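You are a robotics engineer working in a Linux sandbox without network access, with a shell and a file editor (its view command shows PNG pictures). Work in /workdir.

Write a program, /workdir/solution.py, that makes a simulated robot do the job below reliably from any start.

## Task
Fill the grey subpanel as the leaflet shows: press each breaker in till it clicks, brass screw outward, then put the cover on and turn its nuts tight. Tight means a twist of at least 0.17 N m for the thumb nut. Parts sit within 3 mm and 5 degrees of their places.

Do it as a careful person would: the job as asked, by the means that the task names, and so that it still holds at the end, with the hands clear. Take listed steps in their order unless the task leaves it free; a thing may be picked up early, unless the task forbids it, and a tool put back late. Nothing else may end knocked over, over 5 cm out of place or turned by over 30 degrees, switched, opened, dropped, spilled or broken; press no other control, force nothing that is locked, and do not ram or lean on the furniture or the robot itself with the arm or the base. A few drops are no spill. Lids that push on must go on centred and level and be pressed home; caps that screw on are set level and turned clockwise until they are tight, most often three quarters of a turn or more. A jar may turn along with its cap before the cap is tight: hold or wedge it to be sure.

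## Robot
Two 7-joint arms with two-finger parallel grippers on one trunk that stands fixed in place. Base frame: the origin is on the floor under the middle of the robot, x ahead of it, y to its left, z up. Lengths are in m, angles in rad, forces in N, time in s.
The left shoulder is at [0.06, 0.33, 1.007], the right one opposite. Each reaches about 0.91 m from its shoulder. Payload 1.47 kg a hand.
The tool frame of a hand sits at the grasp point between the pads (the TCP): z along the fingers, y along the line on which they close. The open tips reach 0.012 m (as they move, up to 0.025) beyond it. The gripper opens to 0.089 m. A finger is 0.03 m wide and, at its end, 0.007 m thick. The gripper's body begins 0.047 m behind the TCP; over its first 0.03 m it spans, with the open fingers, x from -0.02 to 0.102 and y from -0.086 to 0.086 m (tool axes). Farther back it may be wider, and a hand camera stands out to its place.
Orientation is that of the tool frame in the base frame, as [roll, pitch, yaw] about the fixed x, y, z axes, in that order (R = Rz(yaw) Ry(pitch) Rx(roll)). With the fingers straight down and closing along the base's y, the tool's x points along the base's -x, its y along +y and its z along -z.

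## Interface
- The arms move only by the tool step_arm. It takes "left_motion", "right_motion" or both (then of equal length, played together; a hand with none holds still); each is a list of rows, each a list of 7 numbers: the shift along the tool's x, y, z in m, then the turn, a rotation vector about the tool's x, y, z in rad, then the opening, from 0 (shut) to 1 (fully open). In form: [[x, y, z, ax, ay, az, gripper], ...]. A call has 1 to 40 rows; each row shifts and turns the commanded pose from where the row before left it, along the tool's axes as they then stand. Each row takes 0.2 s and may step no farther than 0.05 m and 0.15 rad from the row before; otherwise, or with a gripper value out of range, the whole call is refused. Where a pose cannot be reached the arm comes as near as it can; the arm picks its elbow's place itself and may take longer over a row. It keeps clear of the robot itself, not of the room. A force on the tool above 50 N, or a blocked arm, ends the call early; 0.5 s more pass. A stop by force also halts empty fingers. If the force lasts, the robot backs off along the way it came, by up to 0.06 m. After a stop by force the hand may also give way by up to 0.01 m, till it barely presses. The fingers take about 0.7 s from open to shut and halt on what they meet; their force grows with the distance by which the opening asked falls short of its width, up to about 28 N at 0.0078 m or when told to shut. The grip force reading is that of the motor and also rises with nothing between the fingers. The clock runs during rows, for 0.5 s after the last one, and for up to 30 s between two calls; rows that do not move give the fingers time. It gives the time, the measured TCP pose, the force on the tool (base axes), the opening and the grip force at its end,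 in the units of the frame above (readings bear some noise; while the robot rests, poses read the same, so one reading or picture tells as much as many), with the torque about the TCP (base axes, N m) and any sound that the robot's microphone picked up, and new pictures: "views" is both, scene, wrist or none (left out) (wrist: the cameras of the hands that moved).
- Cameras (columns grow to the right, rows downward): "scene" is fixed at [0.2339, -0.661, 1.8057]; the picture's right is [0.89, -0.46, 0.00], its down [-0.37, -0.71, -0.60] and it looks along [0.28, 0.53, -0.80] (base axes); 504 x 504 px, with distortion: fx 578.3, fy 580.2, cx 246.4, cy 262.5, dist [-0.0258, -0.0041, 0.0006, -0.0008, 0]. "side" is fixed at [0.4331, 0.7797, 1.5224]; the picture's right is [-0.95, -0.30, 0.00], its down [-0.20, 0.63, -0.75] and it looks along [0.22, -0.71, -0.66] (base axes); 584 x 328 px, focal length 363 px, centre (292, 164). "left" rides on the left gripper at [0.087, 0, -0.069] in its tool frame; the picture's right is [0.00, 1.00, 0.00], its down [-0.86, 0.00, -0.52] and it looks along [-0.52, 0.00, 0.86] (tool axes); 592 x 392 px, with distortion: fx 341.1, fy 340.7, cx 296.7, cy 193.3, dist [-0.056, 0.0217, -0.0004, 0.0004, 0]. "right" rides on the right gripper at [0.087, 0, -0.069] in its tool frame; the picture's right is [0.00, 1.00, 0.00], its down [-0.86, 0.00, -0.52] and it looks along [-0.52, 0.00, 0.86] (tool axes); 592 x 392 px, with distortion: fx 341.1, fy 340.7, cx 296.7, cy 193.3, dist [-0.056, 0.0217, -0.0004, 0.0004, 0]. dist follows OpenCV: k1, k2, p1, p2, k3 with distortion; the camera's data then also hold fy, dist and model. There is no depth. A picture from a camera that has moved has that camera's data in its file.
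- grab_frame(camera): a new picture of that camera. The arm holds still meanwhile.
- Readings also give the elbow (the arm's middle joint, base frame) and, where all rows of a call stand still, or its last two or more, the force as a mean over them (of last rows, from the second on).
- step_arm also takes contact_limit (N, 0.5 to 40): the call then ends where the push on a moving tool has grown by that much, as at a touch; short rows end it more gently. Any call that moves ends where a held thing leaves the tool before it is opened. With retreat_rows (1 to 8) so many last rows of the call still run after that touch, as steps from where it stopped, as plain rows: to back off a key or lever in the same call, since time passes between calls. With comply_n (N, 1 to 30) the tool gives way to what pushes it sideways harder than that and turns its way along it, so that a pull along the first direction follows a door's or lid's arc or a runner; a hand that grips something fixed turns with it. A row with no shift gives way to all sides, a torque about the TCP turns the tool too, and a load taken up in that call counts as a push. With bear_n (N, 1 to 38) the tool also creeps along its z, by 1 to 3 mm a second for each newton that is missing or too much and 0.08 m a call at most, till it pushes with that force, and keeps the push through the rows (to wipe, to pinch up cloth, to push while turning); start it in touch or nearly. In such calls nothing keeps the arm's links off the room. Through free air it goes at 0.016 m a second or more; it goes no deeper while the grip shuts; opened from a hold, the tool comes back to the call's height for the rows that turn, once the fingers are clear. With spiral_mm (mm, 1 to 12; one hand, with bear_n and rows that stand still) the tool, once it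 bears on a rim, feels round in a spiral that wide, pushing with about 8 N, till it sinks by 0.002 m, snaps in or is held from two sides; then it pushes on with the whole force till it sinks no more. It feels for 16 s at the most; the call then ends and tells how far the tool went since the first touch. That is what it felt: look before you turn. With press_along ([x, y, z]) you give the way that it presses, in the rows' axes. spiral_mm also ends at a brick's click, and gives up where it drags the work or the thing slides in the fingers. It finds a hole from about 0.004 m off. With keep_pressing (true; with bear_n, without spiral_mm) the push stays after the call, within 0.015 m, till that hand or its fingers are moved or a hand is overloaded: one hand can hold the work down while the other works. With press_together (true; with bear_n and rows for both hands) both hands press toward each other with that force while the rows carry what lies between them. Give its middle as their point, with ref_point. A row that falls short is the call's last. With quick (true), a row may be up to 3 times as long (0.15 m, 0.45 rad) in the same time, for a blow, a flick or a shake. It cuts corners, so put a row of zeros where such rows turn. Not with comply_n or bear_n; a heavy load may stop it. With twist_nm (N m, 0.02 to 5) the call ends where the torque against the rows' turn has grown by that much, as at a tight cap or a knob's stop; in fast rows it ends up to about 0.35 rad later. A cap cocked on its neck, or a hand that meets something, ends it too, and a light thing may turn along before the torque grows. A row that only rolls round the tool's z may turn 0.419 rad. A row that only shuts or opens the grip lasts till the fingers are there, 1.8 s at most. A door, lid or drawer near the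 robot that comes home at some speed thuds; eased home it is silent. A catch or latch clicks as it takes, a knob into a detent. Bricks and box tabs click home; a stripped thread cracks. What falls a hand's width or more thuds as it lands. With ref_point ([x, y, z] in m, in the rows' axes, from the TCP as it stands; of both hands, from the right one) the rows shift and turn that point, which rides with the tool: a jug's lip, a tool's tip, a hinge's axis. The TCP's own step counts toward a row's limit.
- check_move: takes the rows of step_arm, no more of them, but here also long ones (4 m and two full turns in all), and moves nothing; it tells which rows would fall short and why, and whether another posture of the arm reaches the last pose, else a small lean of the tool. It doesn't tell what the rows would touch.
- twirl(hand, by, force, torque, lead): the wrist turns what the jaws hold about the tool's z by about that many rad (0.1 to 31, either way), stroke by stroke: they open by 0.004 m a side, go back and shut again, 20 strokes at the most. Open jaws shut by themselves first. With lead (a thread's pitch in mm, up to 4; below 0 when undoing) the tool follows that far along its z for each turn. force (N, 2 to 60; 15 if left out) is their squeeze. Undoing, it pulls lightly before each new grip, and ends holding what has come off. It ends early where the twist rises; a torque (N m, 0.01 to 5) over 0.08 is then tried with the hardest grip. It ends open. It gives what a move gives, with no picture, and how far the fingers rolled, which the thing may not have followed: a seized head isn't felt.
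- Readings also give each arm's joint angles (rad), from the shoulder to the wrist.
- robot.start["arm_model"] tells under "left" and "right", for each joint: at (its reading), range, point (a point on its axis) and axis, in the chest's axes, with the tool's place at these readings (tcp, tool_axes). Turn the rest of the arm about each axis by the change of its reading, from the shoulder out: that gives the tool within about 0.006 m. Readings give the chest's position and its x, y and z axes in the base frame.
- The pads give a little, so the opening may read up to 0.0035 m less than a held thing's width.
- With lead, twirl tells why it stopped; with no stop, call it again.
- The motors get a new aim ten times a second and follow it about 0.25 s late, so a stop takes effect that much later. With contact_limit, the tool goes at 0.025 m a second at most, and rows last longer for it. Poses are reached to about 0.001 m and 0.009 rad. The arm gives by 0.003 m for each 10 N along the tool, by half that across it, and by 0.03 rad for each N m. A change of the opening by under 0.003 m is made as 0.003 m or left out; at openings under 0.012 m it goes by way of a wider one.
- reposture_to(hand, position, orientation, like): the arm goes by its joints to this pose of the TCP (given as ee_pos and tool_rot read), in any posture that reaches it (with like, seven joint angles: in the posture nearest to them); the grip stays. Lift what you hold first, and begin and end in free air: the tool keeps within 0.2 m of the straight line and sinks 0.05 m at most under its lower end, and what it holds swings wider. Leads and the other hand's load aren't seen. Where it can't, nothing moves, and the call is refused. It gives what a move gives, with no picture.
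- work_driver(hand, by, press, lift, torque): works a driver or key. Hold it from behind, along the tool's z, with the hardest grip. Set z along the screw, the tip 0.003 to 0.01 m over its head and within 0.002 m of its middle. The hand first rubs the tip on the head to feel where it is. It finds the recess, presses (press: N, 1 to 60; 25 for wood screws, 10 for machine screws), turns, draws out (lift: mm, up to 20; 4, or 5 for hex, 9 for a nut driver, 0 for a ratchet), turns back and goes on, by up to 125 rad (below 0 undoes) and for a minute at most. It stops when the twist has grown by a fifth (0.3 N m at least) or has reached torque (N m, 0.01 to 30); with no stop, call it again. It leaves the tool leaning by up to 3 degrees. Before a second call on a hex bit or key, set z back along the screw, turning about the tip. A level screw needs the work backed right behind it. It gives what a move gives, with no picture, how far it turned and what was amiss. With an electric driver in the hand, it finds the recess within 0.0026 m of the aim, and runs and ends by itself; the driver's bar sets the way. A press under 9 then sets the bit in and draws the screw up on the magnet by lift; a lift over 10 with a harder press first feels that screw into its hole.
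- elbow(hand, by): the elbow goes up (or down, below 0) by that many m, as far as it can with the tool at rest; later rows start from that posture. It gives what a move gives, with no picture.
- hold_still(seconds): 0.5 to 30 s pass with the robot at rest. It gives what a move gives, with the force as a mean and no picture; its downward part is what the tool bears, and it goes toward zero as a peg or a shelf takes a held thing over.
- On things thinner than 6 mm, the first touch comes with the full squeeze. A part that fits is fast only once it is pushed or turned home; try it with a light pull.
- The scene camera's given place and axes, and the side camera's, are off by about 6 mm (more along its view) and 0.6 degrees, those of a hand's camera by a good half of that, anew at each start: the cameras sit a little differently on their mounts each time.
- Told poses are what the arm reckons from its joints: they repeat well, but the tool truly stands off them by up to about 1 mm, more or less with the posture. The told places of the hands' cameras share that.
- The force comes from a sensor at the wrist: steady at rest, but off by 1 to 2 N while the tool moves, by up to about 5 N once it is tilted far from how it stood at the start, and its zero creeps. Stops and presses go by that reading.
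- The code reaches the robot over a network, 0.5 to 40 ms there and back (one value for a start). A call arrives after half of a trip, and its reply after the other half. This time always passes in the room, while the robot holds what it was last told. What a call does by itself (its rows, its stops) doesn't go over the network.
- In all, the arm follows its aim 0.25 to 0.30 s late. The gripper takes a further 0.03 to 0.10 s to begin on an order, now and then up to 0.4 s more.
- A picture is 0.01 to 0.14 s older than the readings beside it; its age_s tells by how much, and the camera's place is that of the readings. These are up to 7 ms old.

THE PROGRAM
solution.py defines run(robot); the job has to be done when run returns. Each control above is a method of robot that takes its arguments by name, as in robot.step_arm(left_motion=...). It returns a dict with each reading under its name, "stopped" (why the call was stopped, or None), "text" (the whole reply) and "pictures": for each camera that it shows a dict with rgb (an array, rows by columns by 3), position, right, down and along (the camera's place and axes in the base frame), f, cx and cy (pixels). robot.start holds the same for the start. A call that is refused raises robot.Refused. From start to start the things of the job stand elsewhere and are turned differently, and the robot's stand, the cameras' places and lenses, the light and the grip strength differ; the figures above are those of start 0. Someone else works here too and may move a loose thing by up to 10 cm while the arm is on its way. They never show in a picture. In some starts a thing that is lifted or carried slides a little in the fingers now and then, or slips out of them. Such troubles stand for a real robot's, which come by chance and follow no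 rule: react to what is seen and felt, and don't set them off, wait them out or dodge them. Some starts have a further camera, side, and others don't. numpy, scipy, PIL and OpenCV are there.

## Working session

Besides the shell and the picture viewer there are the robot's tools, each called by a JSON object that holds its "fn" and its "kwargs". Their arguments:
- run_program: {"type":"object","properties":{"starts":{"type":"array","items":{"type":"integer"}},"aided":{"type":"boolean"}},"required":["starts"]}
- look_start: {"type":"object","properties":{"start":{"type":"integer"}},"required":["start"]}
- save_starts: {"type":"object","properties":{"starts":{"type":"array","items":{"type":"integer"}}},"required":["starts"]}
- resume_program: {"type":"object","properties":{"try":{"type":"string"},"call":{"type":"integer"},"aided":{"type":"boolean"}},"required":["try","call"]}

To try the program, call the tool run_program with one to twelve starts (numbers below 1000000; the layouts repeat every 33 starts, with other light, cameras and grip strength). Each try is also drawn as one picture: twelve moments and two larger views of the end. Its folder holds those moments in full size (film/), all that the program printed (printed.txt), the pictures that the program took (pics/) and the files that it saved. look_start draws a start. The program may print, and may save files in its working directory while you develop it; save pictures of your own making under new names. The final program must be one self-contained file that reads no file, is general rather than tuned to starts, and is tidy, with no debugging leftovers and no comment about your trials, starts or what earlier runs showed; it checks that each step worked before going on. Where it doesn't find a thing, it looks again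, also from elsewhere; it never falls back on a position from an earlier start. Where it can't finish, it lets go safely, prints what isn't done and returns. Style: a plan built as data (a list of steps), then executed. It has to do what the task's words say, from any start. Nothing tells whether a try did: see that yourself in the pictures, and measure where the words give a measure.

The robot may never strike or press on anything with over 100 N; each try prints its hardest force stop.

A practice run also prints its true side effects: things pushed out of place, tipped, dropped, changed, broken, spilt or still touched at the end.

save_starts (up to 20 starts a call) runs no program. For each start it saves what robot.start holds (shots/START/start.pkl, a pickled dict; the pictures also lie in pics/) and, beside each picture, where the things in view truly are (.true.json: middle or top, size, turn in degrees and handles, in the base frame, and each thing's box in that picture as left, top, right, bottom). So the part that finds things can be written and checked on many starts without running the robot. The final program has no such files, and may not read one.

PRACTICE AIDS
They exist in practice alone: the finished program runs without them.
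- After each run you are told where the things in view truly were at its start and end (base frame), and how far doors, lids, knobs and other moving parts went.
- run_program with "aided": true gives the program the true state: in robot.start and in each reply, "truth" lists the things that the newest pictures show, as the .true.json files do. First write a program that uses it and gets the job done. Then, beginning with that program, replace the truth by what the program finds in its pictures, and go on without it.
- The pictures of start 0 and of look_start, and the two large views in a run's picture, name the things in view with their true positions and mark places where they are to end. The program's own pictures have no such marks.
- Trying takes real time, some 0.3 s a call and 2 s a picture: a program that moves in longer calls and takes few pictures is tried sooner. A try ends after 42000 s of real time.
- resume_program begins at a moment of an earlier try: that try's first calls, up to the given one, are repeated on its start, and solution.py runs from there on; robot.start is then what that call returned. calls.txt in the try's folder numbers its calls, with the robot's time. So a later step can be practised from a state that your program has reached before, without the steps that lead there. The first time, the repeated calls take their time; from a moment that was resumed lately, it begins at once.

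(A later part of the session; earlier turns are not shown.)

```bash
cd /workdir && cat src/b_vision* src/c_scene*
```

```text
# ---------------------------------------------------------------- vision

BINS = 8
NOWHERE = np.zeros((0, 3, 3)), np.zeros((0, 3))

# How far a pose may be expected to shift (m) and turn (rad) in a fit, axis by axis.
FLAT = np.array([0.01, 0.01, 0.0006, 0.002, 0.002, 0.2])
LEVEL = np.array([0.01, 0.01, 0.01, 0.002, 0.002, 0.2])
FREE = np.array([0.01, 0.01, 0.01, 0.2, 0.2, 0.2])
FIXED = np.array([0.001, 0.001, 0.0005, 0.002, 0.002, 0.004])
GRIPPED = np.array([0.01, 0.0006, 0.01, 0.004, 0.2, 0.004])


class View:
    """An undistorted picture of a hand camera. The mount, shared by its pictures, corrects the told pose."""

    def __init__(self, picture, mount, tool, width, camera=None):
        self.mount, self.camera = mount, camera
        self.told = shift(picture["position"])
        axes = np.array([picture[name] for name in ("right", "down", "along")]).T
        self.told[:3, :3] = Rotation.from_matrix(axes).as_matrix()
        self.focal = np.array([picture["f"], picture.get("fy", picture["f"])])
        self.middle = np.array([picture["cx"], picture["cy"]])
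        lens = np.array([[self.focal[0], 0, self.middle[0]], [0, self.focal[1], self.middle[1]], [0, 0, 1]])
        rgb = np.asarray(picture["rgb"], np.float32)
        self.size = np.array(rgb.shape[1::-1])
        maps = cv2.initUndistortRectifyMap(lens, np.array(picture.get("dist", np.zeros(5)), float), None, lens,
                                           tuple(self.size), cv2.CV_32FC1)
        rgb = cv2.remap(rgb, *maps, cv2.INTER_CUBIC, borderMode=cv2.BORDER_REPLICATE)
        self.rgb = cv2.GaussianBlur(rgb.clip(0, 255), (0, 0), 0.6)
        self.fingers = [place(tool, grid(*ranges)) for ranges in finger_boxes(width)]

    @property
    def pose(self):
        return self.told @ self.mount

    @property
    def eye(self):
        return self.pose[:3, 3]

    def project(self, points):
        local = place(inv(self.pose), points)
        return local[..., :2] / local[..., 2:].clip(min=0.01) * self.focal + self.middle

    def pixels(self, uv):
        u, v = np.moveaxis((uv + 0.5).clip(0, self.size - 1).astype(int), -1, 0)
        return v, u

    @cached_property
    def clear(self):
        """The pixels that show neither the fingers nor the picture's border."""
        mask = np.zeros(self.rgb.shape[:2], np.uint8)
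        mask[1:-1, 1:-1] = 1
        for corners in self.fingers:
            cv2.fillConvexPoly(mask, cv2.convexHull(self.project(corners).astype(np.int32)), 0)
        return cv2.erode(mask, np.ones((7, 7))) > 0

    @cached_property
    def tints(self):
        """For each tint, how well each pixel agrees with it (0 to 1); polished brass may also glare."""
        red, green, blue = np.moveaxis(np.log(self.rgb + 8), -1, 0)
        colour = np.dstack([red - green, blue - green, np.log(self.rgb.mean(-1) + 8)])
        agree = {name: np.exp(-(((colour - np.float32(mean)) / np.float32(spread)) ** 2).sum(-1) ** 2 / 8)
                 for name, (mean, spread) in TINTS.items()}
        agree["brass"] = np.maximum(agree["brass"], 0.8 * (self.rgb[..., :2].min(-1) > 235))
        return np.array(list(agree.values()), np.float16)

    @cached_property
    def gaps(self):
        """For each direction, how many pixels away the nearest edge of that direction is."""
        level = cv2.GaussianBlur(100 * np.log(self.rgb + 30), (0, 0), 0.8)
        dx, dy = (cv2.Sobel(level, cv2.CV_32F, *order) for order in ((1, 0), (0, 1)))
        edges = cv2.Canny(dx.astype(np.int16), dy.astype(np.int16), 12, 24, L2gradient=True) > 0
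        along = np.arctan2(2 * (dx * dy).sum(-1), (dx ** 2 - dy ** 2).sum(-1)) / 2 + np.pi / 2
        apart = (along * BINS / np.pi - np.arange(BINS)[:, None, None] + BINS / 2) % BINS - BINS / 2
        return np.array([cv2.distanceTransform(np.uint8(~edges | (np.abs(a) > 0.8)), cv2.DIST_L2, 3).clip(max=99)
                         for a in apart], np.float16)

    def sees(self, points, others=()):
        seen = self.clear[self.pixels(self.project(points))]
        rays = points - self.eye
        for other in others:
            middle = other.centre - self.eye
            along = (rays @ middle / (rays ** 2).sum(1)).clip(0, 1)
            near = seen & (norm(rays * along[:, None] - middle, axis=1) < other.shape.radius)
            if near.any():
                back = inv(other.pose)
                seen[near] = ~other.shape.hides(place(back, points[near]), place(back, self.eye))
        return seen

    def match(self, thing, others, reach):
        """Look across each visible edge sample of a thing for the picture's edge.

        Gives the samples (in the thing's frame), their normals in the picture, the found edges' places
        along those normals, and a weight that is zero where nothing was found.
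        """
        shape = thing.shape
        which = np.flatnonzero(shape.shows(place(inv(thing.pose), self.eye)))
        which = which[self.sees(place(thing.pose, shape.points[which]), [o for o in others if o is not thing])]
        points = shape.points[which]
        if not len(which):
            return points, np.zeros((0, 2)), np.zeros(0), np.zeros(0)
        uv = self.project(place(thing.pose, points))
        along = self.project(place(thing.pose, points + 1e-4 * shape.tangents[which])) - uv
        along /= norm(along, axis=1, keepdims=True) + 1e-12
        normal = along[:, ::-1] * [1, -1]
        steps = np.arange(-reach - 1, reach + 1.01, 0.5)
        profile = 0
        for aside in (-1.5, 0, 1.5):
            at = np.float32((uv + aside * along)[:, None] + normal[:, None] * steps[:, None])
            profile += cv2.remap(self.rgb, at[..., 0], at[..., 1], cv2.INTER_CUBIC, borderMode=cv2.BORDER_REPLICATE)
        slope = norm(profile[:, 2:] - profile[:, :-2], axis=2) / 3
        before, here, after, steps = slope[:, :-2], slope[:, 1:-1], slope[:, 2:], steps[2:-2]
        contrast = here / (profile[:, 2:-2].mean(2) / 3 + 60) * ((here >= after) & (here > before))
        best = np.arange(len(uv)), (np.sqrt(contrast) * np.exp(-(steps / reach) ** 2)).argmax(1)
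        bend = np.minimum(before[best] - 2 * here[best] + after[best], -1e-6)
        found = steps[best[1]] + (0.25 * (before[best] - after[best]) / bend).clip(-0.25, 0.25)
        weight = np.where(contrast[best] > 0.025, (contrast[best] / 0.12).clip(max=1), 0)
        return points, normal, (normal * uv).sum(1) + found, weight

    def misfit(self, pose, match):
        """The matched points, their misses in pixels, and how those grow as the points shift."""
        points, normal, found, _ = match
        points = place(pose, points)
        local = place(inv(self.pose), points)
        across = normal * self.focal / local[:, 2:]
        slope = np.c_[across, -(across * local[:, :2]).sum(1) / local[:, 2]] @ self.pose[:3, :3].T
        return points, (self.project(points) * normal).sum(1) - found, slope


def refine(thing, views, others=(), give=FLAT, axes=np.eye(3), reaches=(5, 3, 2, 1.5), riders=(), mounts=()):
    """Fit a thing's pose to the pictures' edges, along with what rides on it and the given camera mounts."""
    stiffness = np.diag(np.r_[give, np.tile([0.005] * 3 + [0.006] * 3, len(mounts))] ** -2.0)
    frame = np.kron(np.eye(2), axes)
    stiffness[:6, :6] = frame @ stiffness[:6, :6] @ frame.T
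    first, group = thing.pose, [thing, *riders]
    for reach in reaches:
        matches = [(part, view, view.match(part, others, reach)) for part in group for view in views]
        for _ in range(3):
            moved = [offset(first, thing.pose, thing.shape.centre)] + [offset(np.eye(4), m) for m in mounts]
            normal, pull, pivot = stiffness.copy(), stiffness @ np.concatenate(moved), thing.centre
            for part, view, match in matches:
                points, miss, slope = view.misfit(part.pose, match)
                rows = np.c_[slope, np.cross(points - pivot, slope)]
                for mount in mounts:
                    own = np.c_[slope @ view.pose[:3, :3], np.cross(points - view.eye, slope) @ view.pose[:3, :3]]
                    rows = np.c_[rows, -own * (mount is view.mount)]
                weight = match[3] / (1 + (miss / max(0.4, reach / 3)) ** 2)
                normal += rows.T @ (weight[:, None] * rows)
                pull += rows.T @ (weight * miss)
            steps = -np.linalg.solve(normal, pull).reshape(-1, 6)
            for part in group:
                part.pose = nudge(part.pose, steps[0], pivot)
            for mount, step in zip(mounts, steps[1:]):
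                mount[:] = mount @ nudge(np.eye(4), step, np.zeros(3))
    return thing


def evidence(thing, views, others=()):
    """The shares of a thing's visible edges and colours that the pictures confirm, and the share in view."""
    edges, colours = [], []
    probes = place(thing.pose, thing.shape.probes)
    for view in views:
        match = view.match(thing, others, 2.5)
        edges.append((match[3] > 0) & (np.abs(view.misfit(thing.pose, match)[1]) < 1.2))
        seen = view.sees(probes, [thing, *others])
        colours.append(view.tints[(thing.shape.tints[seen], *view.pixels(view.project(probes[seen])))])
    edges, colours = np.concatenate(edges), np.concatenate(colours).astype(float)
    return edges.sum() / max(len(edges), 1), colours.sum() / max(len(colours), 1), len(edges) / len(thing.shape.points)


def fit_score(thing, views, others):
    """How much of the pictures a thing's pose explains; for choosing among poses of one thing."""
    total = 0
    probes = place(thing.pose, thing.shape.probes)
    for view in views:
        match = view.match(thing, others, 2.5)
        total += ((match[3] > 0) / (1 + view.misfit(thing.pose, match)[1] ** 2) - 0.45).sum()
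        seen = view.sees(probes, [thing, *others])
        total += 4 * (view.tints[(thing.shape.tints[seen], *view.pixels(view.project(probes[seen])))] - 0.5).sum()
    return total


def rate(shape, turns, centres, views, slack):
    """Score many poses of a shape at once by the edges and colours that they would explain."""
    if len(turns) > 2000:
        parts = np.array_split(np.arange(len(turns)), len(turns) // 2000 + 1)
        return np.concatenate([rate(shape, turns[k], centres[k], views, slack) for k in parts])
    points, tangents, shown = shape.sketch
    count = len(tangents)
    total = np.zeros(len(turns))
    for view in views:
        near = np.flatnonzero((np.abs(view.project(centres) - view.middle) < 0.6 * view.size).all(1))
        axes = np.float32(turns[near].transpose(0, 2, 1) @ view.pose[:3, :3])
        origin = np.float32(place(inv(view.pose), centres[near]))
        local = points @ axes + origin[:, None]
        depth = local[..., 2:].clip(min=0.02)
        ray = local[..., :2] / depth
        v, u = view.pixels(ray * np.float32(view.focal) + np.float32(view.middle))
        seen = shown[(np.einsum("hij,hj->hi", axes, -origin) @ GAZES.T).argmax(1)] & view.clear[v, u]
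        along = tangents @ axes
        along = along[..., :2] - ray[:, :count] * along[..., 2:]
        bins = np.rint(np.arctan2(along[..., 1], along[..., 0]) * (BINS / np.pi)).astype(int) % BINS
        gap = view.gaps[bins, v[:, :count], u[:, :count]] * depth[:, :count, 0] / np.float32(view.focal[0] * slack)
        total[near] += (seen[:, :count] * (1 / (1 + gap ** 2) - 0.45)).sum(1)
        total[near] += 2 * (seen[:, count:] * (view.tints[shape.tints, v[:, count:], u[:, count:]] - 0.5)).sum(1)
    return total


def search(kind, turns, centres, views, give=FLAT, axes=np.eye(3), keep=30):
    """The most promising poses of a kind near the given ones, best first."""
    shape, chance = SHAPES[kind], np.random.default_rng(0)
    scale = max(1, shape.radius / 0.1)
    order = np.argsort(-rate(shape, turns, centres, views, 4 * MM * scale))[:3000]
    chosen = []
    while len(order) and len(chosen) < keep:
        chosen.append(order[0])
        alike = np.einsum("hij,ij,j->h", turns[order], turns[order[0]], 3 * Z if shape.round else np.ones(3)) > 2.8
        order = order[~alike | (norm(centres[order] - centres[order[0]], axis=1) > 0.012 * scale)]
    if not chosen:
        return []
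    turns, centres = turns[chosen], centres[chosen]
    for size in np.geomspace(4 * MM * scale, 0.7 * MM, 9):
        spread = np.repeat([size, size / shape.radius], 3) * (give >= 0.01)
        steps = chance.normal(size=(len(turns), 50, 6)) * spread * (np.arange(50) > 0)[:, None]
        steps = steps @ np.kron(np.eye(2), axes.T)
        turned = Rotation.from_rotvec(steps[..., 3:].reshape(-1, 3)).as_matrix() @ turns.repeat(50, 0)
        shifted = (centres[:, None] + steps[..., :3]).reshape(-1, 3)
        scores = rate(shape, turned, shifted, views, size + 0.7 * MM).reshape(-1, 50)
        best = scores.argmax(1) + 50 * np.arange(len(turns))
        turns, centres, scores = turned[best], shifted[best], scores.max(1)
    found = []
    for k in np.argsort(-scores)[:(scores > 0).sum()]:
        pose = shift(centres[k])
        pose[:3, :3] = turns[k]
        found.append(Thing(kind, pose @ shift(-shape.centre)))
    return found


def likely(kind, centres, views):
    """Those centres at which most pictures show the kind's main colour."""
    tint = np.bincount(SHAPES[kind].tints).argmax()
    votes = np.zeros(len(centres))
    for view in views:
        at = view.pixels(view.project(centres))
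        near = cv2.dilate(cv2.blur(np.float32(view.tints[tint]), (5, 5)), np.ones((9, 9)))
        votes += view.clear[at] * (near[at] - 0.4)
    return centres[votes > 0]


def lying(kind, attitudes, spots, level, views):
    """Turns and centres of a kind that rests at a level on these spots, in these attitudes and any heading."""
    shape, turns, centres = SHAPES[kind], [NOWHERE[0]], [NOWHERE[1]]
    for attitude in attitudes:
        height = level - place(attitude, shape.corners - shape.centre)[:, 2].min()
        there = np.c_[spots, np.full(len(spots), height)]
        there = likely(kind, there, views) if shape.radius < 0.1 else there
        step = 360 if shape.round and abs(attitude[2, 2]) > 0.5 else 15 if shape.radius < 0.1 else 10
        for angle in range(0, 360, step):
            turns.append(np.broadcast_to((spin(Z, angle) @ attitude)[:3, :3], (len(there), 3, 3)))
            centres.append(there)
    return np.concatenate(turns), np.concatenate(centres)


def around(thing, give, axes=np.eye(3), count=1500):
    """Turns and centres scattered about a thing's pose, beginning with that pose."""
    spread = give * (give >= 0.01) * np.linspace(0, 1, count)[:, None]
    steps = np.random.default_rng(0).normal(size=(count, 6)) * spread
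    steps = steps @ np.kron(np.eye(2), axes.T)
    return Rotation.from_rotvec(steps[:, 3:]).as_matrix() @ thing.pose[:3, :3], thing.centre + steps[:, :3]
# ---------------------------------------------------------------- what is where

BENCH_HEIGHT = 0.74
BENCH = grid(np.arange(0.48, 0.9, 0.006), np.arange(-0.55, 0.55, 0.006))
BATTENS = 0.014

# The share of a thing's edges that the pictures must confirm.
SURE, FOUND, FOLLOWED = 0.7, 0.6, 0.5


class Setback(Exception):
    """Something went wrong in a way that a new look and a new attempt may put right."""


class Scene:
    """The panel and the parts, as far as the pictures have shown them."""

    def __init__(self, stock):
        self.stock, self.things, self.lost = stock, [], {}
        self.level = BENCH_HEIGHT
        self.panel, self.datums = None, {}

    def others(self, thing):
        return [other for other in self.things if other is not thing]

    def loose(self, kind=None):
        return [thing for thing in self.things if not (thing.fitted or thing.held) and kind in (None, thing.kind)]

    def missing(self):
        return self.stock - Counter(thing.kind for thing in self.things)

    def forget(self, thing):
        if thing in self.things:
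            self.things.remove(thing)
            self.lost[thing.kind] = thing

    def on_panel(self, thing):
        return (np.abs(place(inv(self.panel.pose), thing.centre)[:2]) < PANEL_HALF).all()

    def find_panel(self, views):
        """Search the bench for the panel, then make sure that it is neither whole slots off nor end for end."""
        rough = search("panel", *lying("panel", [UPRIGHT], BENCH[::5], self.level, views), views, LEVEL, keep=15)
        if not rough:
            raise Setback("the panel is not to be seen")
        poses = np.array([rough[0].pose @ shift(0, slots * PITCH * MM, 0) @ spin(Z, turn)
                          for slots, turn in grid(np.arange(-5, 6), (0, 180))])
        found = search("panel", poses[:, :3, :3], place(poses, SHAPES["panel"].centre[None])[:, 0], views, LEVEL)
        found = [refine(guess, views, give=LEVEL) for guess in found[:4] + rough[:1]]
        self.panel = max(found, key=lambda guess: fit_score(guess, views, ()))
        self.panel.fitted = True
        self.things = [self.panel]

    def calibrate(self, views):
        """Fit one camera's mount and the panel together. The panel then gives the bench's height."""
        refine(self.panel, views, give=LEVEL, reaches=(14, 12, 10, 8, 7, 6, 5, 4, 3, 2, 1.5), mounts=[views[0].mount])
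        if evidence(self.panel, views)[0] < 0.74:
            raise Setback("the pictures of the panel do not agree")
        self.datums[views[0].camera] = self.panel.pose
        self.level = np.mean([datum[2, 3] for datum in self.datums.values()])

    def sight_panel(self, view):
        """Take the panel and what is fitted to it as this view shows them, which cancels the arm's own error."""
        back = self.datums[view.camera] @ inv(self.panel.pose)
        riders = [thing for thing in self.others(self.panel) if thing.fitted]
        for thing in (self.panel, *riders):
            thing.pose = back @ thing.pose
        refine(self.panel, [view], self.things, FIXED, reaches=(5, 3.5, 2.5, 1.5), riders=riders)

    def follow(self, thing, views, give=FLAT, axes=np.eye(3)):
        """Fit a thing anew near where it was. Tells whether it is still there."""
        others = self.others(thing)
        found = search(thing.kind, *around(thing, give, axes), views, give, axes, keep=6)[:2]
        found = [refine(guess, views, others, give, axes) for guess in [Thing(thing.kind, thing.pose), *found]]
        best = max(found, key=lambda guess: fit_score(guess, views, others))
        there = trust(best, views, others) > FOLLOWED and not crowded(best, others)
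        if there:
            thing.pose = best.pose
        return there

    def review(self, views):
        """Bring the loose things in view up to date, and forget those that are gone."""
        for thing in self.loose():
            edges, _, seen = evidence(thing, views, self.others(thing))
            if seen > 0.2 and edges < SURE and not self.follow(thing, views) and edges < FOLLOWED:
                self.forget(thing)

    def discover(self, views, spots, thorough):
        """Look for the missing things over these spots: upright, and if thorough then in other poses too."""
        ways = [self.standing, self.where_lost, self.toppled, self.tumbled] if thorough else [self.standing]
        for way, kind in itertools.product(ways, self.missing()):
            wanted = 0
            while self.missing()[kind] not in (0, wanted):
                wanted = self.missing()[kind]
                turns, centres, give = way(kind, spots, views)
                free = ~inside(centres, self.others(self.panel), 6 * MM)
                for guess in search(kind, turns[free], centres[free], views, give)[:4 * wanted + 2]:
                    if self.missing()[kind] and not crowded(guess, self.things):
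                        self.admit(guess, views, give, FOUND if way == self.standing else SURE)

    def admit(self, guess, views, give, least):
        """Take a guess, or the same turned end for end, among the known things if the pictures bear it out."""
        twins = [refine(Thing(guess.kind, guess.pose @ spin(Z, turn)), views, self.things, give) for turn in (0, 180)]
        best = max(twins, key=lambda twin: fit_score(twin, views, self.things))
        if trust(best, views, self.things) > least and not crowded(best, self.things):
            self.things.append(best)

    def bare(self, spots):
        large = [thing for thing in self.things if thing.shape.radius > 0.1]
        return spots[Terrain(self.level, large).bare(spots, 5)]

    def standing(self, kind, spots, views):
        if kind == "cover":
            return *lying(kind, [UPRIGHT], self.bare(spots)[::5], self.level + BATTENS, views), LEVEL
        return *lying(kind, [UPRIGHT], self.bare(spots), self.level, views), FLAT

    def toppled(self, kind, spots, views):
        return *lying(kind, TOPPLED[kind], self.bare(spots), self.level, views), FLAT

    def where_lost(self, kind, spots, views):
        if kind not in self.lost:
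            return *NOWHERE, FREE
        spread = np.repeat([0.01 + 0.25 * SHAPES[kind].radius, 0.35], 3)
        return *around(self.lost[kind], spread, count=30000), FREE

    def tumbled(self, kind, spots, views):
        centres = np.vstack([np.c_[spots, np.full(len(spots), self.level + z)] for z in np.arange(0.008, 0.14, 0.006)])
        centres = likely(kind, centres, views)
        centres = centres[~inside(centres, self.things, 6 * MM)]
        count = min(250000, 500 * len(centres))
        if kind == "cover" or not count:
            return *NOWHERE, FREE
        return Rotation.random(count, random_state=0).as_matrix(), np.resize(centres, (count, 3)), FREE


def trust(thing, views, others):
    edges, colours, seen = evidence(thing, views, others)
    return min(edges, colours + 0.25) if seen > 0.1 else 0


def inside(points, things, margin=2 * MM):
    within = np.zeros(len(points), bool)
    for thing in things:
        near = norm(points - thing.centre, axis=1) < thing.shape.radius
        within[near] |= thing.depth(points[near]) > -margin
    return within


def crowded(thing, others):
    return inside(thing.centre[None], [other for other in others if other.kind != "panel"])[0]
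```

```bash
cd /workdir && cat src/d_arm* src/e_planner*
```

```text
# ---------------------------------------------------------------- the arms

HEADROOM = 0.1


class Arm:
    """One arm. The robot takes only relative rows, so aim keeps track of where they have led."""

    def __init__(self, robot, name, scene):
        self.robot, self.name, self.scene = robot, name, scene
        self.side = 1 if name == "left" else -1
        self.shoulder = np.array([0.06, 0.33 * self.side, 1.007])
        self.park = leaning(0, 0)
        self.park[:3, 3] = 0.45, 0.42 * self.side, 1.02
        self.mount = np.eye(4)
        self.load = self.hold = self.load_width = None
        self.sounds = []
        self.read(robot.start)
        self.aim, self.opening = self.pose, self.width

    def read(self, reply):
        self.pose = shift(reply[self.name + "_ee_pos"])
        self.pose[:3, :3] = Rotation.from_euler("xyz", reply[self.name + "_tool_rot"]).as_matrix()
        self.force = np.array(reply[self.name + "_wrist_force"])
        self.moment = np.array(reply[self.name + "_moment"])
        self.width = reply[self.name + "_grip_width"]
        self.roll = np.degrees(reply[self.name + "_joint angles"][6]) * self.side
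        self.stopped = reply.get("stopped")
        if self.stopped:
            self.aim = self.pose
        if reply.get("heard"):
            self.sounds.append(str(reply["heard"]))
        if self.load:
            self.load.pose = self.pose @ inv(self.hold)
            if abs(self.width - self.load_width) > 4 * MM:
                self.load_width = self.width
                raise Setback(f"the {self.load.kind} slipped from the fingers")

    def take(self, thing, hold):
        self.load, self.hold, self.load_width = thing, hold, self.width
        thing.held = True

    def release(self):
        thing, self.load = self.load, None
        thing.held = False
        return thing

    # Reach

    def slack(self, poses):
        """How much farther the arm could stretch at these tool poses."""
        along = poses[..., :3, 2]
        wrist = poses[..., :3, 3] - 0.247 * along - self.shoulder
        return 0.649 - np.hypot((wrist * along).sum(-1), norm(np.cross(wrist, along), axis=-1) - 0.076)

    def winding(self, poses, near=0):
        """The bearing of the wrist from the shoulder, and the tool's turn about the vertical beyond it."""
        wrist = poses[..., :3, 3] - 0.247 * poses[..., :3, 2] - self.shoulder
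        bearing = np.degrees(np.arctan2(wrist[..., 1], wrist[..., 0]))
        turn = np.degrees(np.arctan2(poses[..., 1, 0] + poses[..., 0, 1], poses[..., 0, 0] - poses[..., 1, 1]))
        return bearing, near + (turn - bearing - near + 180) % 360 - 180

    def strain(self, poses):
        """How awkward these tool poses are for the arm; endless where it cannot come to them from above."""
        slack = np.minimum(self.slack(poses), self.slack(up(poses, 0.08)) + 0.004)
        winding, lean = np.abs(self.winding(poses)[1]), 180 - tilt(poses)
        poor_view = ((poses[..., 2, 0] - 0.4) / 0.3) ** 2
        cost = ((0.035 - slack).clip(0) / 0.02) ** 3 + (lean / 46) ** 6 + (winding / 150) ** 4 + poor_view
        return np.where((slack > 0.004) & (slack < 0.36) & (winding < 160) & (lean < 58), cost, np.inf)

    def within_reach(self, pose, margin):
        outward = (pose[:3, 3] - 0.247 * pose[:3, 2] - self.shoulder) * [1, 1, 0]
        return shift(min(0, self.slack(pose) - margin) * outward / norm(outward)) @ pose

    def aloft(self, pose):
        """The pose, raised if need be until the hand and its load pass over everything on the bench."""
        points = list(hand_points(round(self.width / MM)))
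        if self.load:
            points.append(place(inv(self.hold), self.load.shape.corners))
        return up(pose, max(0, self.scene.level + HEADROOM - place(pose, np.vstack(points))[:, 2].min()))

    def path(self, start, goal, step, turn):
        """Poses from start to goal that turn the way the wrist allows and keep an upright load upright."""
        wound = abs(self.winding(start)[1]) > 162
        sweep = sum(self.winding(goal)) - sum(self.winding(start, self.roll if wound else 0))
        rest = np.degrees(offset(start, spin(Z, -sweep) @ goal)[3:])
        way = goal[:3, 3] - start[:3, 3]
        count = int(max(1, np.ceil(norm(way) / step), np.ceil((abs(sweep) + norm(rest)) / turn)))
        for part in np.arange(1, count) / count:
            pose = spin(Z, part * sweep) @ spin(rest, part) @ start
            pose[:3, 3] = start[:3, 3] + part * way
            yield self.within_reach(pose, min(0.01, self.slack(start), self.slack(goal)))
        yield goal

    def route(self, start, goal, step=0.03, turn=7.5):
        """Poses that lead straight up from start, and over everything to a pose above the goal."""
        first, last = self.aloft(start), self.aloft(goal)
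        return [*self.line(start, first, step), *map(self.aloft, self.path(first, last, step, turn))]

    @staticmethod
    def line(start, goal, step, turn=4):
        way = offset(start, goal)
        count = int(np.ceil(max(norm(way[:3]) / step, np.degrees(norm(way[3:])) / turn) - 1e-6))
        return [nudge(start, way * (k + 1) / count, start[:3, 3]) for k in range(count)]

    def rows(self, poses):
        steps = [offset(np.eye(4), inv(a) @ b) for a, b in zip([self.aim, *poses], poses)]
        return [[*map(float, step), float(min(1, self.opening / FULLY_OPEN))] for step in steps]

    def can_visit(self, *goals):
        """Whether the robot itself finds that the arm can come down on these poses in turn."""
        poses = [self.aim]
        for goal in goals:
            poses += [*self.route(poses[-1], goal, step=0.2, turn=30), goal]
        try:
            reply = self.robot.check_move(**{self.name + "_motion": self.rows(poses[1:])})
        except self.robot.Refused:
            return False
        return not reply.get(self.name + " hand would fall short")

    # Motion

    def follow(self, poses, still=0, **options):
        """Play one row for each pose. Gives the reason if the robot stopped early."""
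        poses = [*poses, *[[self.aim, *poses][-1]] * still]
        self.stopped = None
        while poses and not self.stopped:
            rows = self.rows(poses[:40])
            self.aim, poses = poses[:40][-1], poses[40:]
            self.read(self.robot.step_arm(**{self.name + "_motion": rows}, **options))
        return self.stopped

    def move(self, goal, step=0.02, **options):
        return self.follow(self.line(self.aim, goal, step), **options)

    def touch(self, goal, limit):
        """Go toward the goal until the push on the tool has grown by limit. Tells whether it has."""
        return bool(self.move(goal, step=0.005, contact_limit=limit))

    def grip(self, opening):
        self.opening = opening
        self.follow([], still=1)

    def settle(self, goal, within, points=np.zeros((1, 3))):
        """Trim the arm's landing error until these points of the tool are where the goal has them."""
        for attempt in range(7):
            if norm((place(goal, points) - place(self.pose, points)) * [1, 1, 0.3], axis=1).max() < within:
                break
            self.aim = nudge(goal, -offset(self.pose, goal) * (0.55 if attempt else 0.9), goal[:3, 3])
            if self.move(goal, step=0.01):
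                return
        self.aim = goal

    def rise(self):
        self.move(self.aloft(self.aim))

    def travel(self, goal, opening=None):
        """Go through free air to the goal, or to the lowest safe height above it."""
        if opening is not None and opening != self.opening:
            self.rise()
            self.opening = opening
        if self.follow(self.route(self.aim, goal), still=1):
            raise Setback(f"the {self.name} arm was stopped: {self.stopped}")
        if not close(self.pose, self.aim, 0.008, 4):
            self.reposture(self.aim)

    def reposture(self, goal):
        """Let the arm find another posture for a pose that it fell short of."""
        self.aim = self.pose
        try:
            self.rise()
            self.read(self.robot.reposture_to(hand=self.name, position=up(goal, 0.06)[:3, 3].tolist(),
                                              orientation=Rotation.from_matrix(goal[:3, :3]).as_euler("xyz").tolist()))
        except self.robot.Refused:
            pass
        self.aim = self.pose
        if not close(self.pose, up(goal, 0.06), 0.02, 6) or self.move(goal) or not close(self.pose, goal, 0.008, 4):
            self.aim = self.pose
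            raise Setback(f"the {self.name} arm fell short")

    # Sight

    def look(self):
        reply = self.robot.grab_frame(camera=self.name)
        return View(reply["pictures"][self.name], self.mount, self.pose, self.width, self.name)

    def look_at(self, point, turn, lean, distance):
        """Look at a point, from a heading that is counted outward from the line from the shoulder."""
        bearing = np.degrees(np.arctan2(*(point - self.shoulder)[1::-1]))
        pose = leaning(bearing + turn * self.side, lean)
        pose = shift(point - place(pose, CAMERA + distance * GAZE)) @ pose
        self.travel(self.within_reach(pose, 0.02), FULLY_OPEN)
        return self.look()


def leaning(turn, lean):
    """The tool pointing down, its camera side toward the heading turn and the wrist leaning back from that."""
    return spin(Z, turn) @ spin(Y, -lean) @ DOWN


def pinch(point, turn, lean, width):
    """The tool pose that has the low corner of the pads at a point."""
    pose = leaning(turn, lean)
    return shift(np.array(point) - place(pose, [-PAD_HALF, 0, tip(width)])) @ pose


# ---------------------------------------------------------------- choosing grasps and places

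GRASP = np.dtype([("hold", float, (4, 4)), ("width", float), ("opening", float), ("cost", float)])
MARGIN = 2 * MM
LET_GO = 6 * MM


def grips(kind):
    """Where a kind may be gripped: points between the pads, turns of the hand, width, spare opening, penalty."""
    if kind == "cover":
        return [([(0, 0, 24)], (90, 270), 12, 20, 0)]
    if kind == "nut":
        return [([(0, 0, 10)], range(0, 360, 10), 22, 14, 0)]
    width = POLES[kind] * PITCH - 0.5
    return [(grid((-5, 0, 5), 0, 57), (0, 180), width, 9, 0), ([(0, 0, 38)], (0, 180), width, 9, 1),
            ([(0, 0, 38)], (90, 270), 76, 10, 3), ([(0, 0, 60)], (90, 270), 40, 9, 3),
            (grid((-2, 8, 18), 0, 72), (0, 180), width - 12.1, 9, 3)]


@cache
def all_grasps(kind):
    ways = []
    for points, turns, width, spare, penalty in grips(kind):
        for point, turn, lean in itertools.product(points, turns, range(-180, 180, 5)):
            hold = shift(np.array(point) * MM) @ leaning(turn, lean) @ shift(0, 0, 0.012 - tip(width * MM))
            ways += [(hold, width * MM, (width + spare) * MM, penalty),
                     (hold, width * MM, (width + 0.55 * spare) * MM, penalty + 1)]
    return np.array(ways, GRASP)


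def grasps(thing, terrain):
    """The ways to take a thing as it lies, each as deep as its surroundings allow."""
    ways = all_grasps(thing.kind)
    tools = thing.pose @ ways["hold"]
    from_above = (tools[:, 2, 2] < -0.5) & (np.abs(tools[:, 2, 1]) < 0.45)
    ways, tools = ways[from_above], tools[from_above]
    upward = Z - tools[:, 2, 1, None] * tools[:, :3, 1]
    for _ in range(2):
        tools[:, :3, 3] += upward * (MARGIN - terrain.room(tools, ways["opening"])).clip(min=0)[:, None]
    ways["hold"] = inv(thing.pose) @ tools
    pad = grid(np.arange(-14.25, 15, 1.5), 0, np.arange(-41.25, 0, 1.5)) * MM
    firm = {"nut": 50, "cover": 250}.get(thing.kind, 450)
    for way in ways:
        points = place(way["hold"], pad + [0, way["width"] / 2 - MM, tip(way["width"])])
        points = points[thing.shape.depth(points) > 0]
        if len(points) < 4:
            way["cost"] = np.inf
        else:
            lever = norm((place(thing.pose, (points.mean(0) - thing.shape.centre)) - thing.pose[:3, 3])[:2])
            way["cost"] += np.sqrt(max(1, firm / (2.25 * len(points)))) * (1.5 + lever / 0.02) - 1.5
    return ways[np.isfinite(ways["cost"]) & (terrain.room(tools, ways["opening"]) > MARGIN / 2)]


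@cache
def free_grasps(kind, attitude):
    """The grasps of a kind that lies alone in one of its attitudes (0 is upright)."""
    thing = Thing(kind, resting(kind, attitude, (0.7, 0), 0, 0.5))
    return grasps(thing, Terrain(0.5, [thing]))


def resting(kind, attitude, spot, turn, level):
    shape, pose = SHAPES[kind], spin(Z, turn) @ [UPRIGHT, *TOPPLED[kind]][attitude]
    middle = place(pose, shape.centre)
    return shift(spot[0] - middle[0], spot[1] - middle[1], level - place(pose, shape.corners)[:, 2].min()) @ pose


def landing(arm, ways, pose, terrain, drop=0, most=40):
    """The costs of these grasps with their thing at a pose. The fingers may let go up to drop above it."""
    tools = pose @ ways["hold"]
    costs = ways["cost"] + arm.strain(tools)
    best = np.argsort(costs)[:min(most, np.isfinite(costs).sum())]
    short = (MARGIN / 2 - terrain.room(tools[best], ways["width"][best] + LET_GO)).clip(min=0)
    total = np.full(len(ways), np.inf)
    total[best] = np.where(short <= drop + MARGIN / 2, costs[best] + short / 0.03, np.inf)
    return total


def priced(ways, costs):
    ways = ways[np.isfinite(costs)]
    ways["cost"] = costs[np.isfinite(costs)]
    return ways


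@dataclass
class Hop:
    """One carry: which arm takes which thing how, and where to."""
    cost: float
    arm: Arm
    thing: Thing
    grasp: np.void
    goal: np.ndarray
    final: bool


class Planner:
    def __init__(self, scene, arms):
        self.scene, self.arms = scene, arms
        self.chance = np.random.default_rng(0)
        self.doubt = 0
        self.worktop = self.battens = None

    def note_worktop(self):
        """Things may be set down among where they first stood, but not on the cover's battens."""
        self.worktop = Delaunay(np.vstack([place(t.pose, t.shape.corners)[:, :2] for t in self.scene.things]))
        self.battens = Thing("cover", self.scene.loose("cover")[0].pose)

    def terrain(self, without=None):
        return Terrain(self.scene.level, self.scene.others(without))

    def takes(self, thing):
        """For each arm, the ways it can take a thing. Doubt after setbacks makes it try other ways."""
        ways = grasps(thing, self.terrain())
        costs = ways["cost"] + self.doubt * self.chance.random(len(ways))
        return {arm: priced(ways, costs + arm.strain(thing.pose @ ways["hold"])) for arm in self.arms}

    def direct(self, thing, takes, seats, drop):
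        terrain = self.terrain(thing)
        for (arm, ways), seat in itertools.product(takes.items(), seats):
            costs = landing(arm, ways, seat, terrain, drop, most=400 // len(seats) + 20)
            yield from (Hop(costs[k], arm, thing, ways[k], seat, True) for k in np.argsort(costs)[:3])

    def spots(self, thing, attitude, count):
        """Free places on the bench for a thing, with room for the fingers around it."""
        terrain = Terrain(self.scene.level, [self.battens, *self.scene.others(thing)])
        places = BENCH[terrain.bare(BENCH, 25) & (self.worktop.find_simplex(BENCH) >= 0)]
        found = [self.battens.pose] * (thing.kind == "cover" and norm(thing.centre - self.battens.centre) > 0.005)
        for spot in self.chance.permutation(np.tile(places, (4, 1))):
            pose = resting(thing.kind, attitude, spot, self.chance.uniform(0, 360), self.scene.level)
            points = place(pose, thing.shape.points[::5])
            if terrain.bare(points, 18).all() and (self.worktop.find_simplex(points[:, :2]) >= 0).all():
                found.append(pose)
            if len(found) == count:
                break
        return found

    def staged(self, thing, takes, seats, drop):
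        """Hops to the bench, rated also by how well the thing could go on from there to a seat or to its feet."""
        terrain = self.terrain(thing)
        upright = tilt(thing.pose) < 45
        for attitude in range(1 if upright else 1 + len(TOPPLED[thing.kind])):
            onward, ways = {}, free_grasps(thing.kind, attitude)
            for arm in self.arms:
                if attitude:
                    costs = ways["cost"] + 8 + ((180 - tilt(ways["hold"])) / 30) ** 4
                else:
                    costs = np.min([ways["cost"] + np.inf] + [landing(arm, ways, seat, terrain, drop, 400)
                                                             for seat in seats[::4]], 0)
                onward[arm] = priced(ways, costs)
            for spot in self.spots(thing, attitude, 150 if attitude else 500):
                later = min(landing(arm, onward[arm], spot, terrain, most=12).min(initial=40) for arm in self.arms)
                later = min(later, 40 if attitude else 20) + norm(spot[:3, 3] - thing.pose[:3, 3])
                for arm, ways in takes.items():
                    if len(ways):
                        costs = landing(arm, ways, spot, terrain, most=12)
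                        yield Hop(costs.min() + later + 2, arm, thing, ways[costs.argmin()], spot, False)

    def next_hop(self, things, seats, drop):
        """Straight to a seat if that is easy, else by way of the bench, else a neighbour is set aside first."""
        takes = {thing: self.takes(thing) for thing in things}
        hop = self.first_feasible(h for t in things for h in self.direct(t, takes[t], seats, drop))
        if not hop or hop.cost > 5:
            easiest = sorted(things, key=lambda t: min(ways["cost"].min(initial=99) for ways in takes[t].values()))
            hops = [h for t in easiest[:2] for h in self.staged(t, takes[t], seats, drop)]
            hop = self.first_feasible(hops + [hop] * bool(hop))
        neighbours = [other for other in self.scene.loose() if other not in things and other.kind != "cover"]
        for other in sorted(neighbours, key=lambda o: norm(o.centre - things[0].centre))[:0 if hop else 3]:
            hop = hop or self.first_feasible(self.staged(other, self.takes(other), [], 0))
        if not hop:
            raise Setback(f"there is no way to take the {things[0].kind}")
        return hop

    @staticmethod
    def first_feasible(hops):
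        for hop in sorted((hop for hop in hops if np.isfinite(hop.cost)), key=lambda hop: hop.cost)[:25]:
            if hop.arm.can_visit(hop.thing.pose @ hop.grasp["hold"], hop.goal @ hop.grasp["hold"]):
                return hop
        return None

    def resting_place(self, arm):
        """Where an arm can best set down what it holds."""
        thing, terrain = arm.load, self.terrain(arm.load)
        way = np.array([(arm.hold, arm.width, arm.width, 0)], GRASP)
        options = [(landing(arm, way, spot, terrain, 0.01)[0] + 5 * bool(attitude), spot)
                   for attitude in range(1 + len(TOPPLED[thing.kind])) for spot in self.spots(thing, attitude, 200)]
        cost, spot = min(options, key=lambda option: option[0], default=(np.inf, None))
        if np.isinf(cost):
            raise Setback(f"there is nowhere to set the {thing.kind} down")
        return spot

    def pressing(self, thing, arms):
        """The arm, and the pose of its shut fingers in a breaker's frame, for pressing beside the toggle."""
        ways = grid((-2, -6, -10, -13), range(0, 360, 10), range(12, 40, 3))
        holds = np.array([pinch((x * MM, 0, NOSE_TOP * MM), turn, lean, 0) for x, turn, lean in ways])
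        tools = thing.pose @ holds
        base = np.where(self.terrain().room(tools, 0) > -0.3 * MM, np.abs(ways[:, 0]) / 6, np.inf)
        costs = np.array([base + arm.strain(tools) + np.abs(arm.winding(tools)[1]) / 90 for arm in arms])
        costs += np.arange(len(arms))[:, None] + self.doubt * self.chance.random(costs.shape)
        if np.isinf(costs.min()):
            raise Setback("the breaker is out of reach")
        which, way = np.unravel_index(costs.argmin(), costs.shape)
        return arms[which], holds[way]

    def strokes(self, nut, seat):
        """The arm, its hold on a nut, and the widest clockwise sweep of headings in which it can turn it."""
        terrain, options = self.terrain(nut), []
        for arm, lean in itertools.product(self.arms, range(10, 40, 3)):
            hold = pinch((-0.0025 / np.tan(np.radians(lean)), 0, 0.003), 0, lean, 0.022)
            turns = np.arange(100, -101, -5) + arm.winding(seat @ hold)[0] - np.degrees(offset(UPRIGHT, seat)[5])
            tools = np.array([seat @ spin(Z, turn) @ hold for turn in turns])
            fine = (arm.strain(tools) < 3) & (arm.slack(tools) > 0.015) & (terrain.room(tools, 0.036) > MM)
            for ok, run in itertools.groupby(zip(fine, turns), key=lambda pair: pair[0]):
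                sweep = [turn for _, turn in run]
                options += [(len(sweep) - lean / 4, arm, hold, sweep)] * int(ok and len(sweep) > 6)
        if not options:
            raise Setback("the nut is out of reach")
        return max(options, key=lambda option: option[0])[1:]
```

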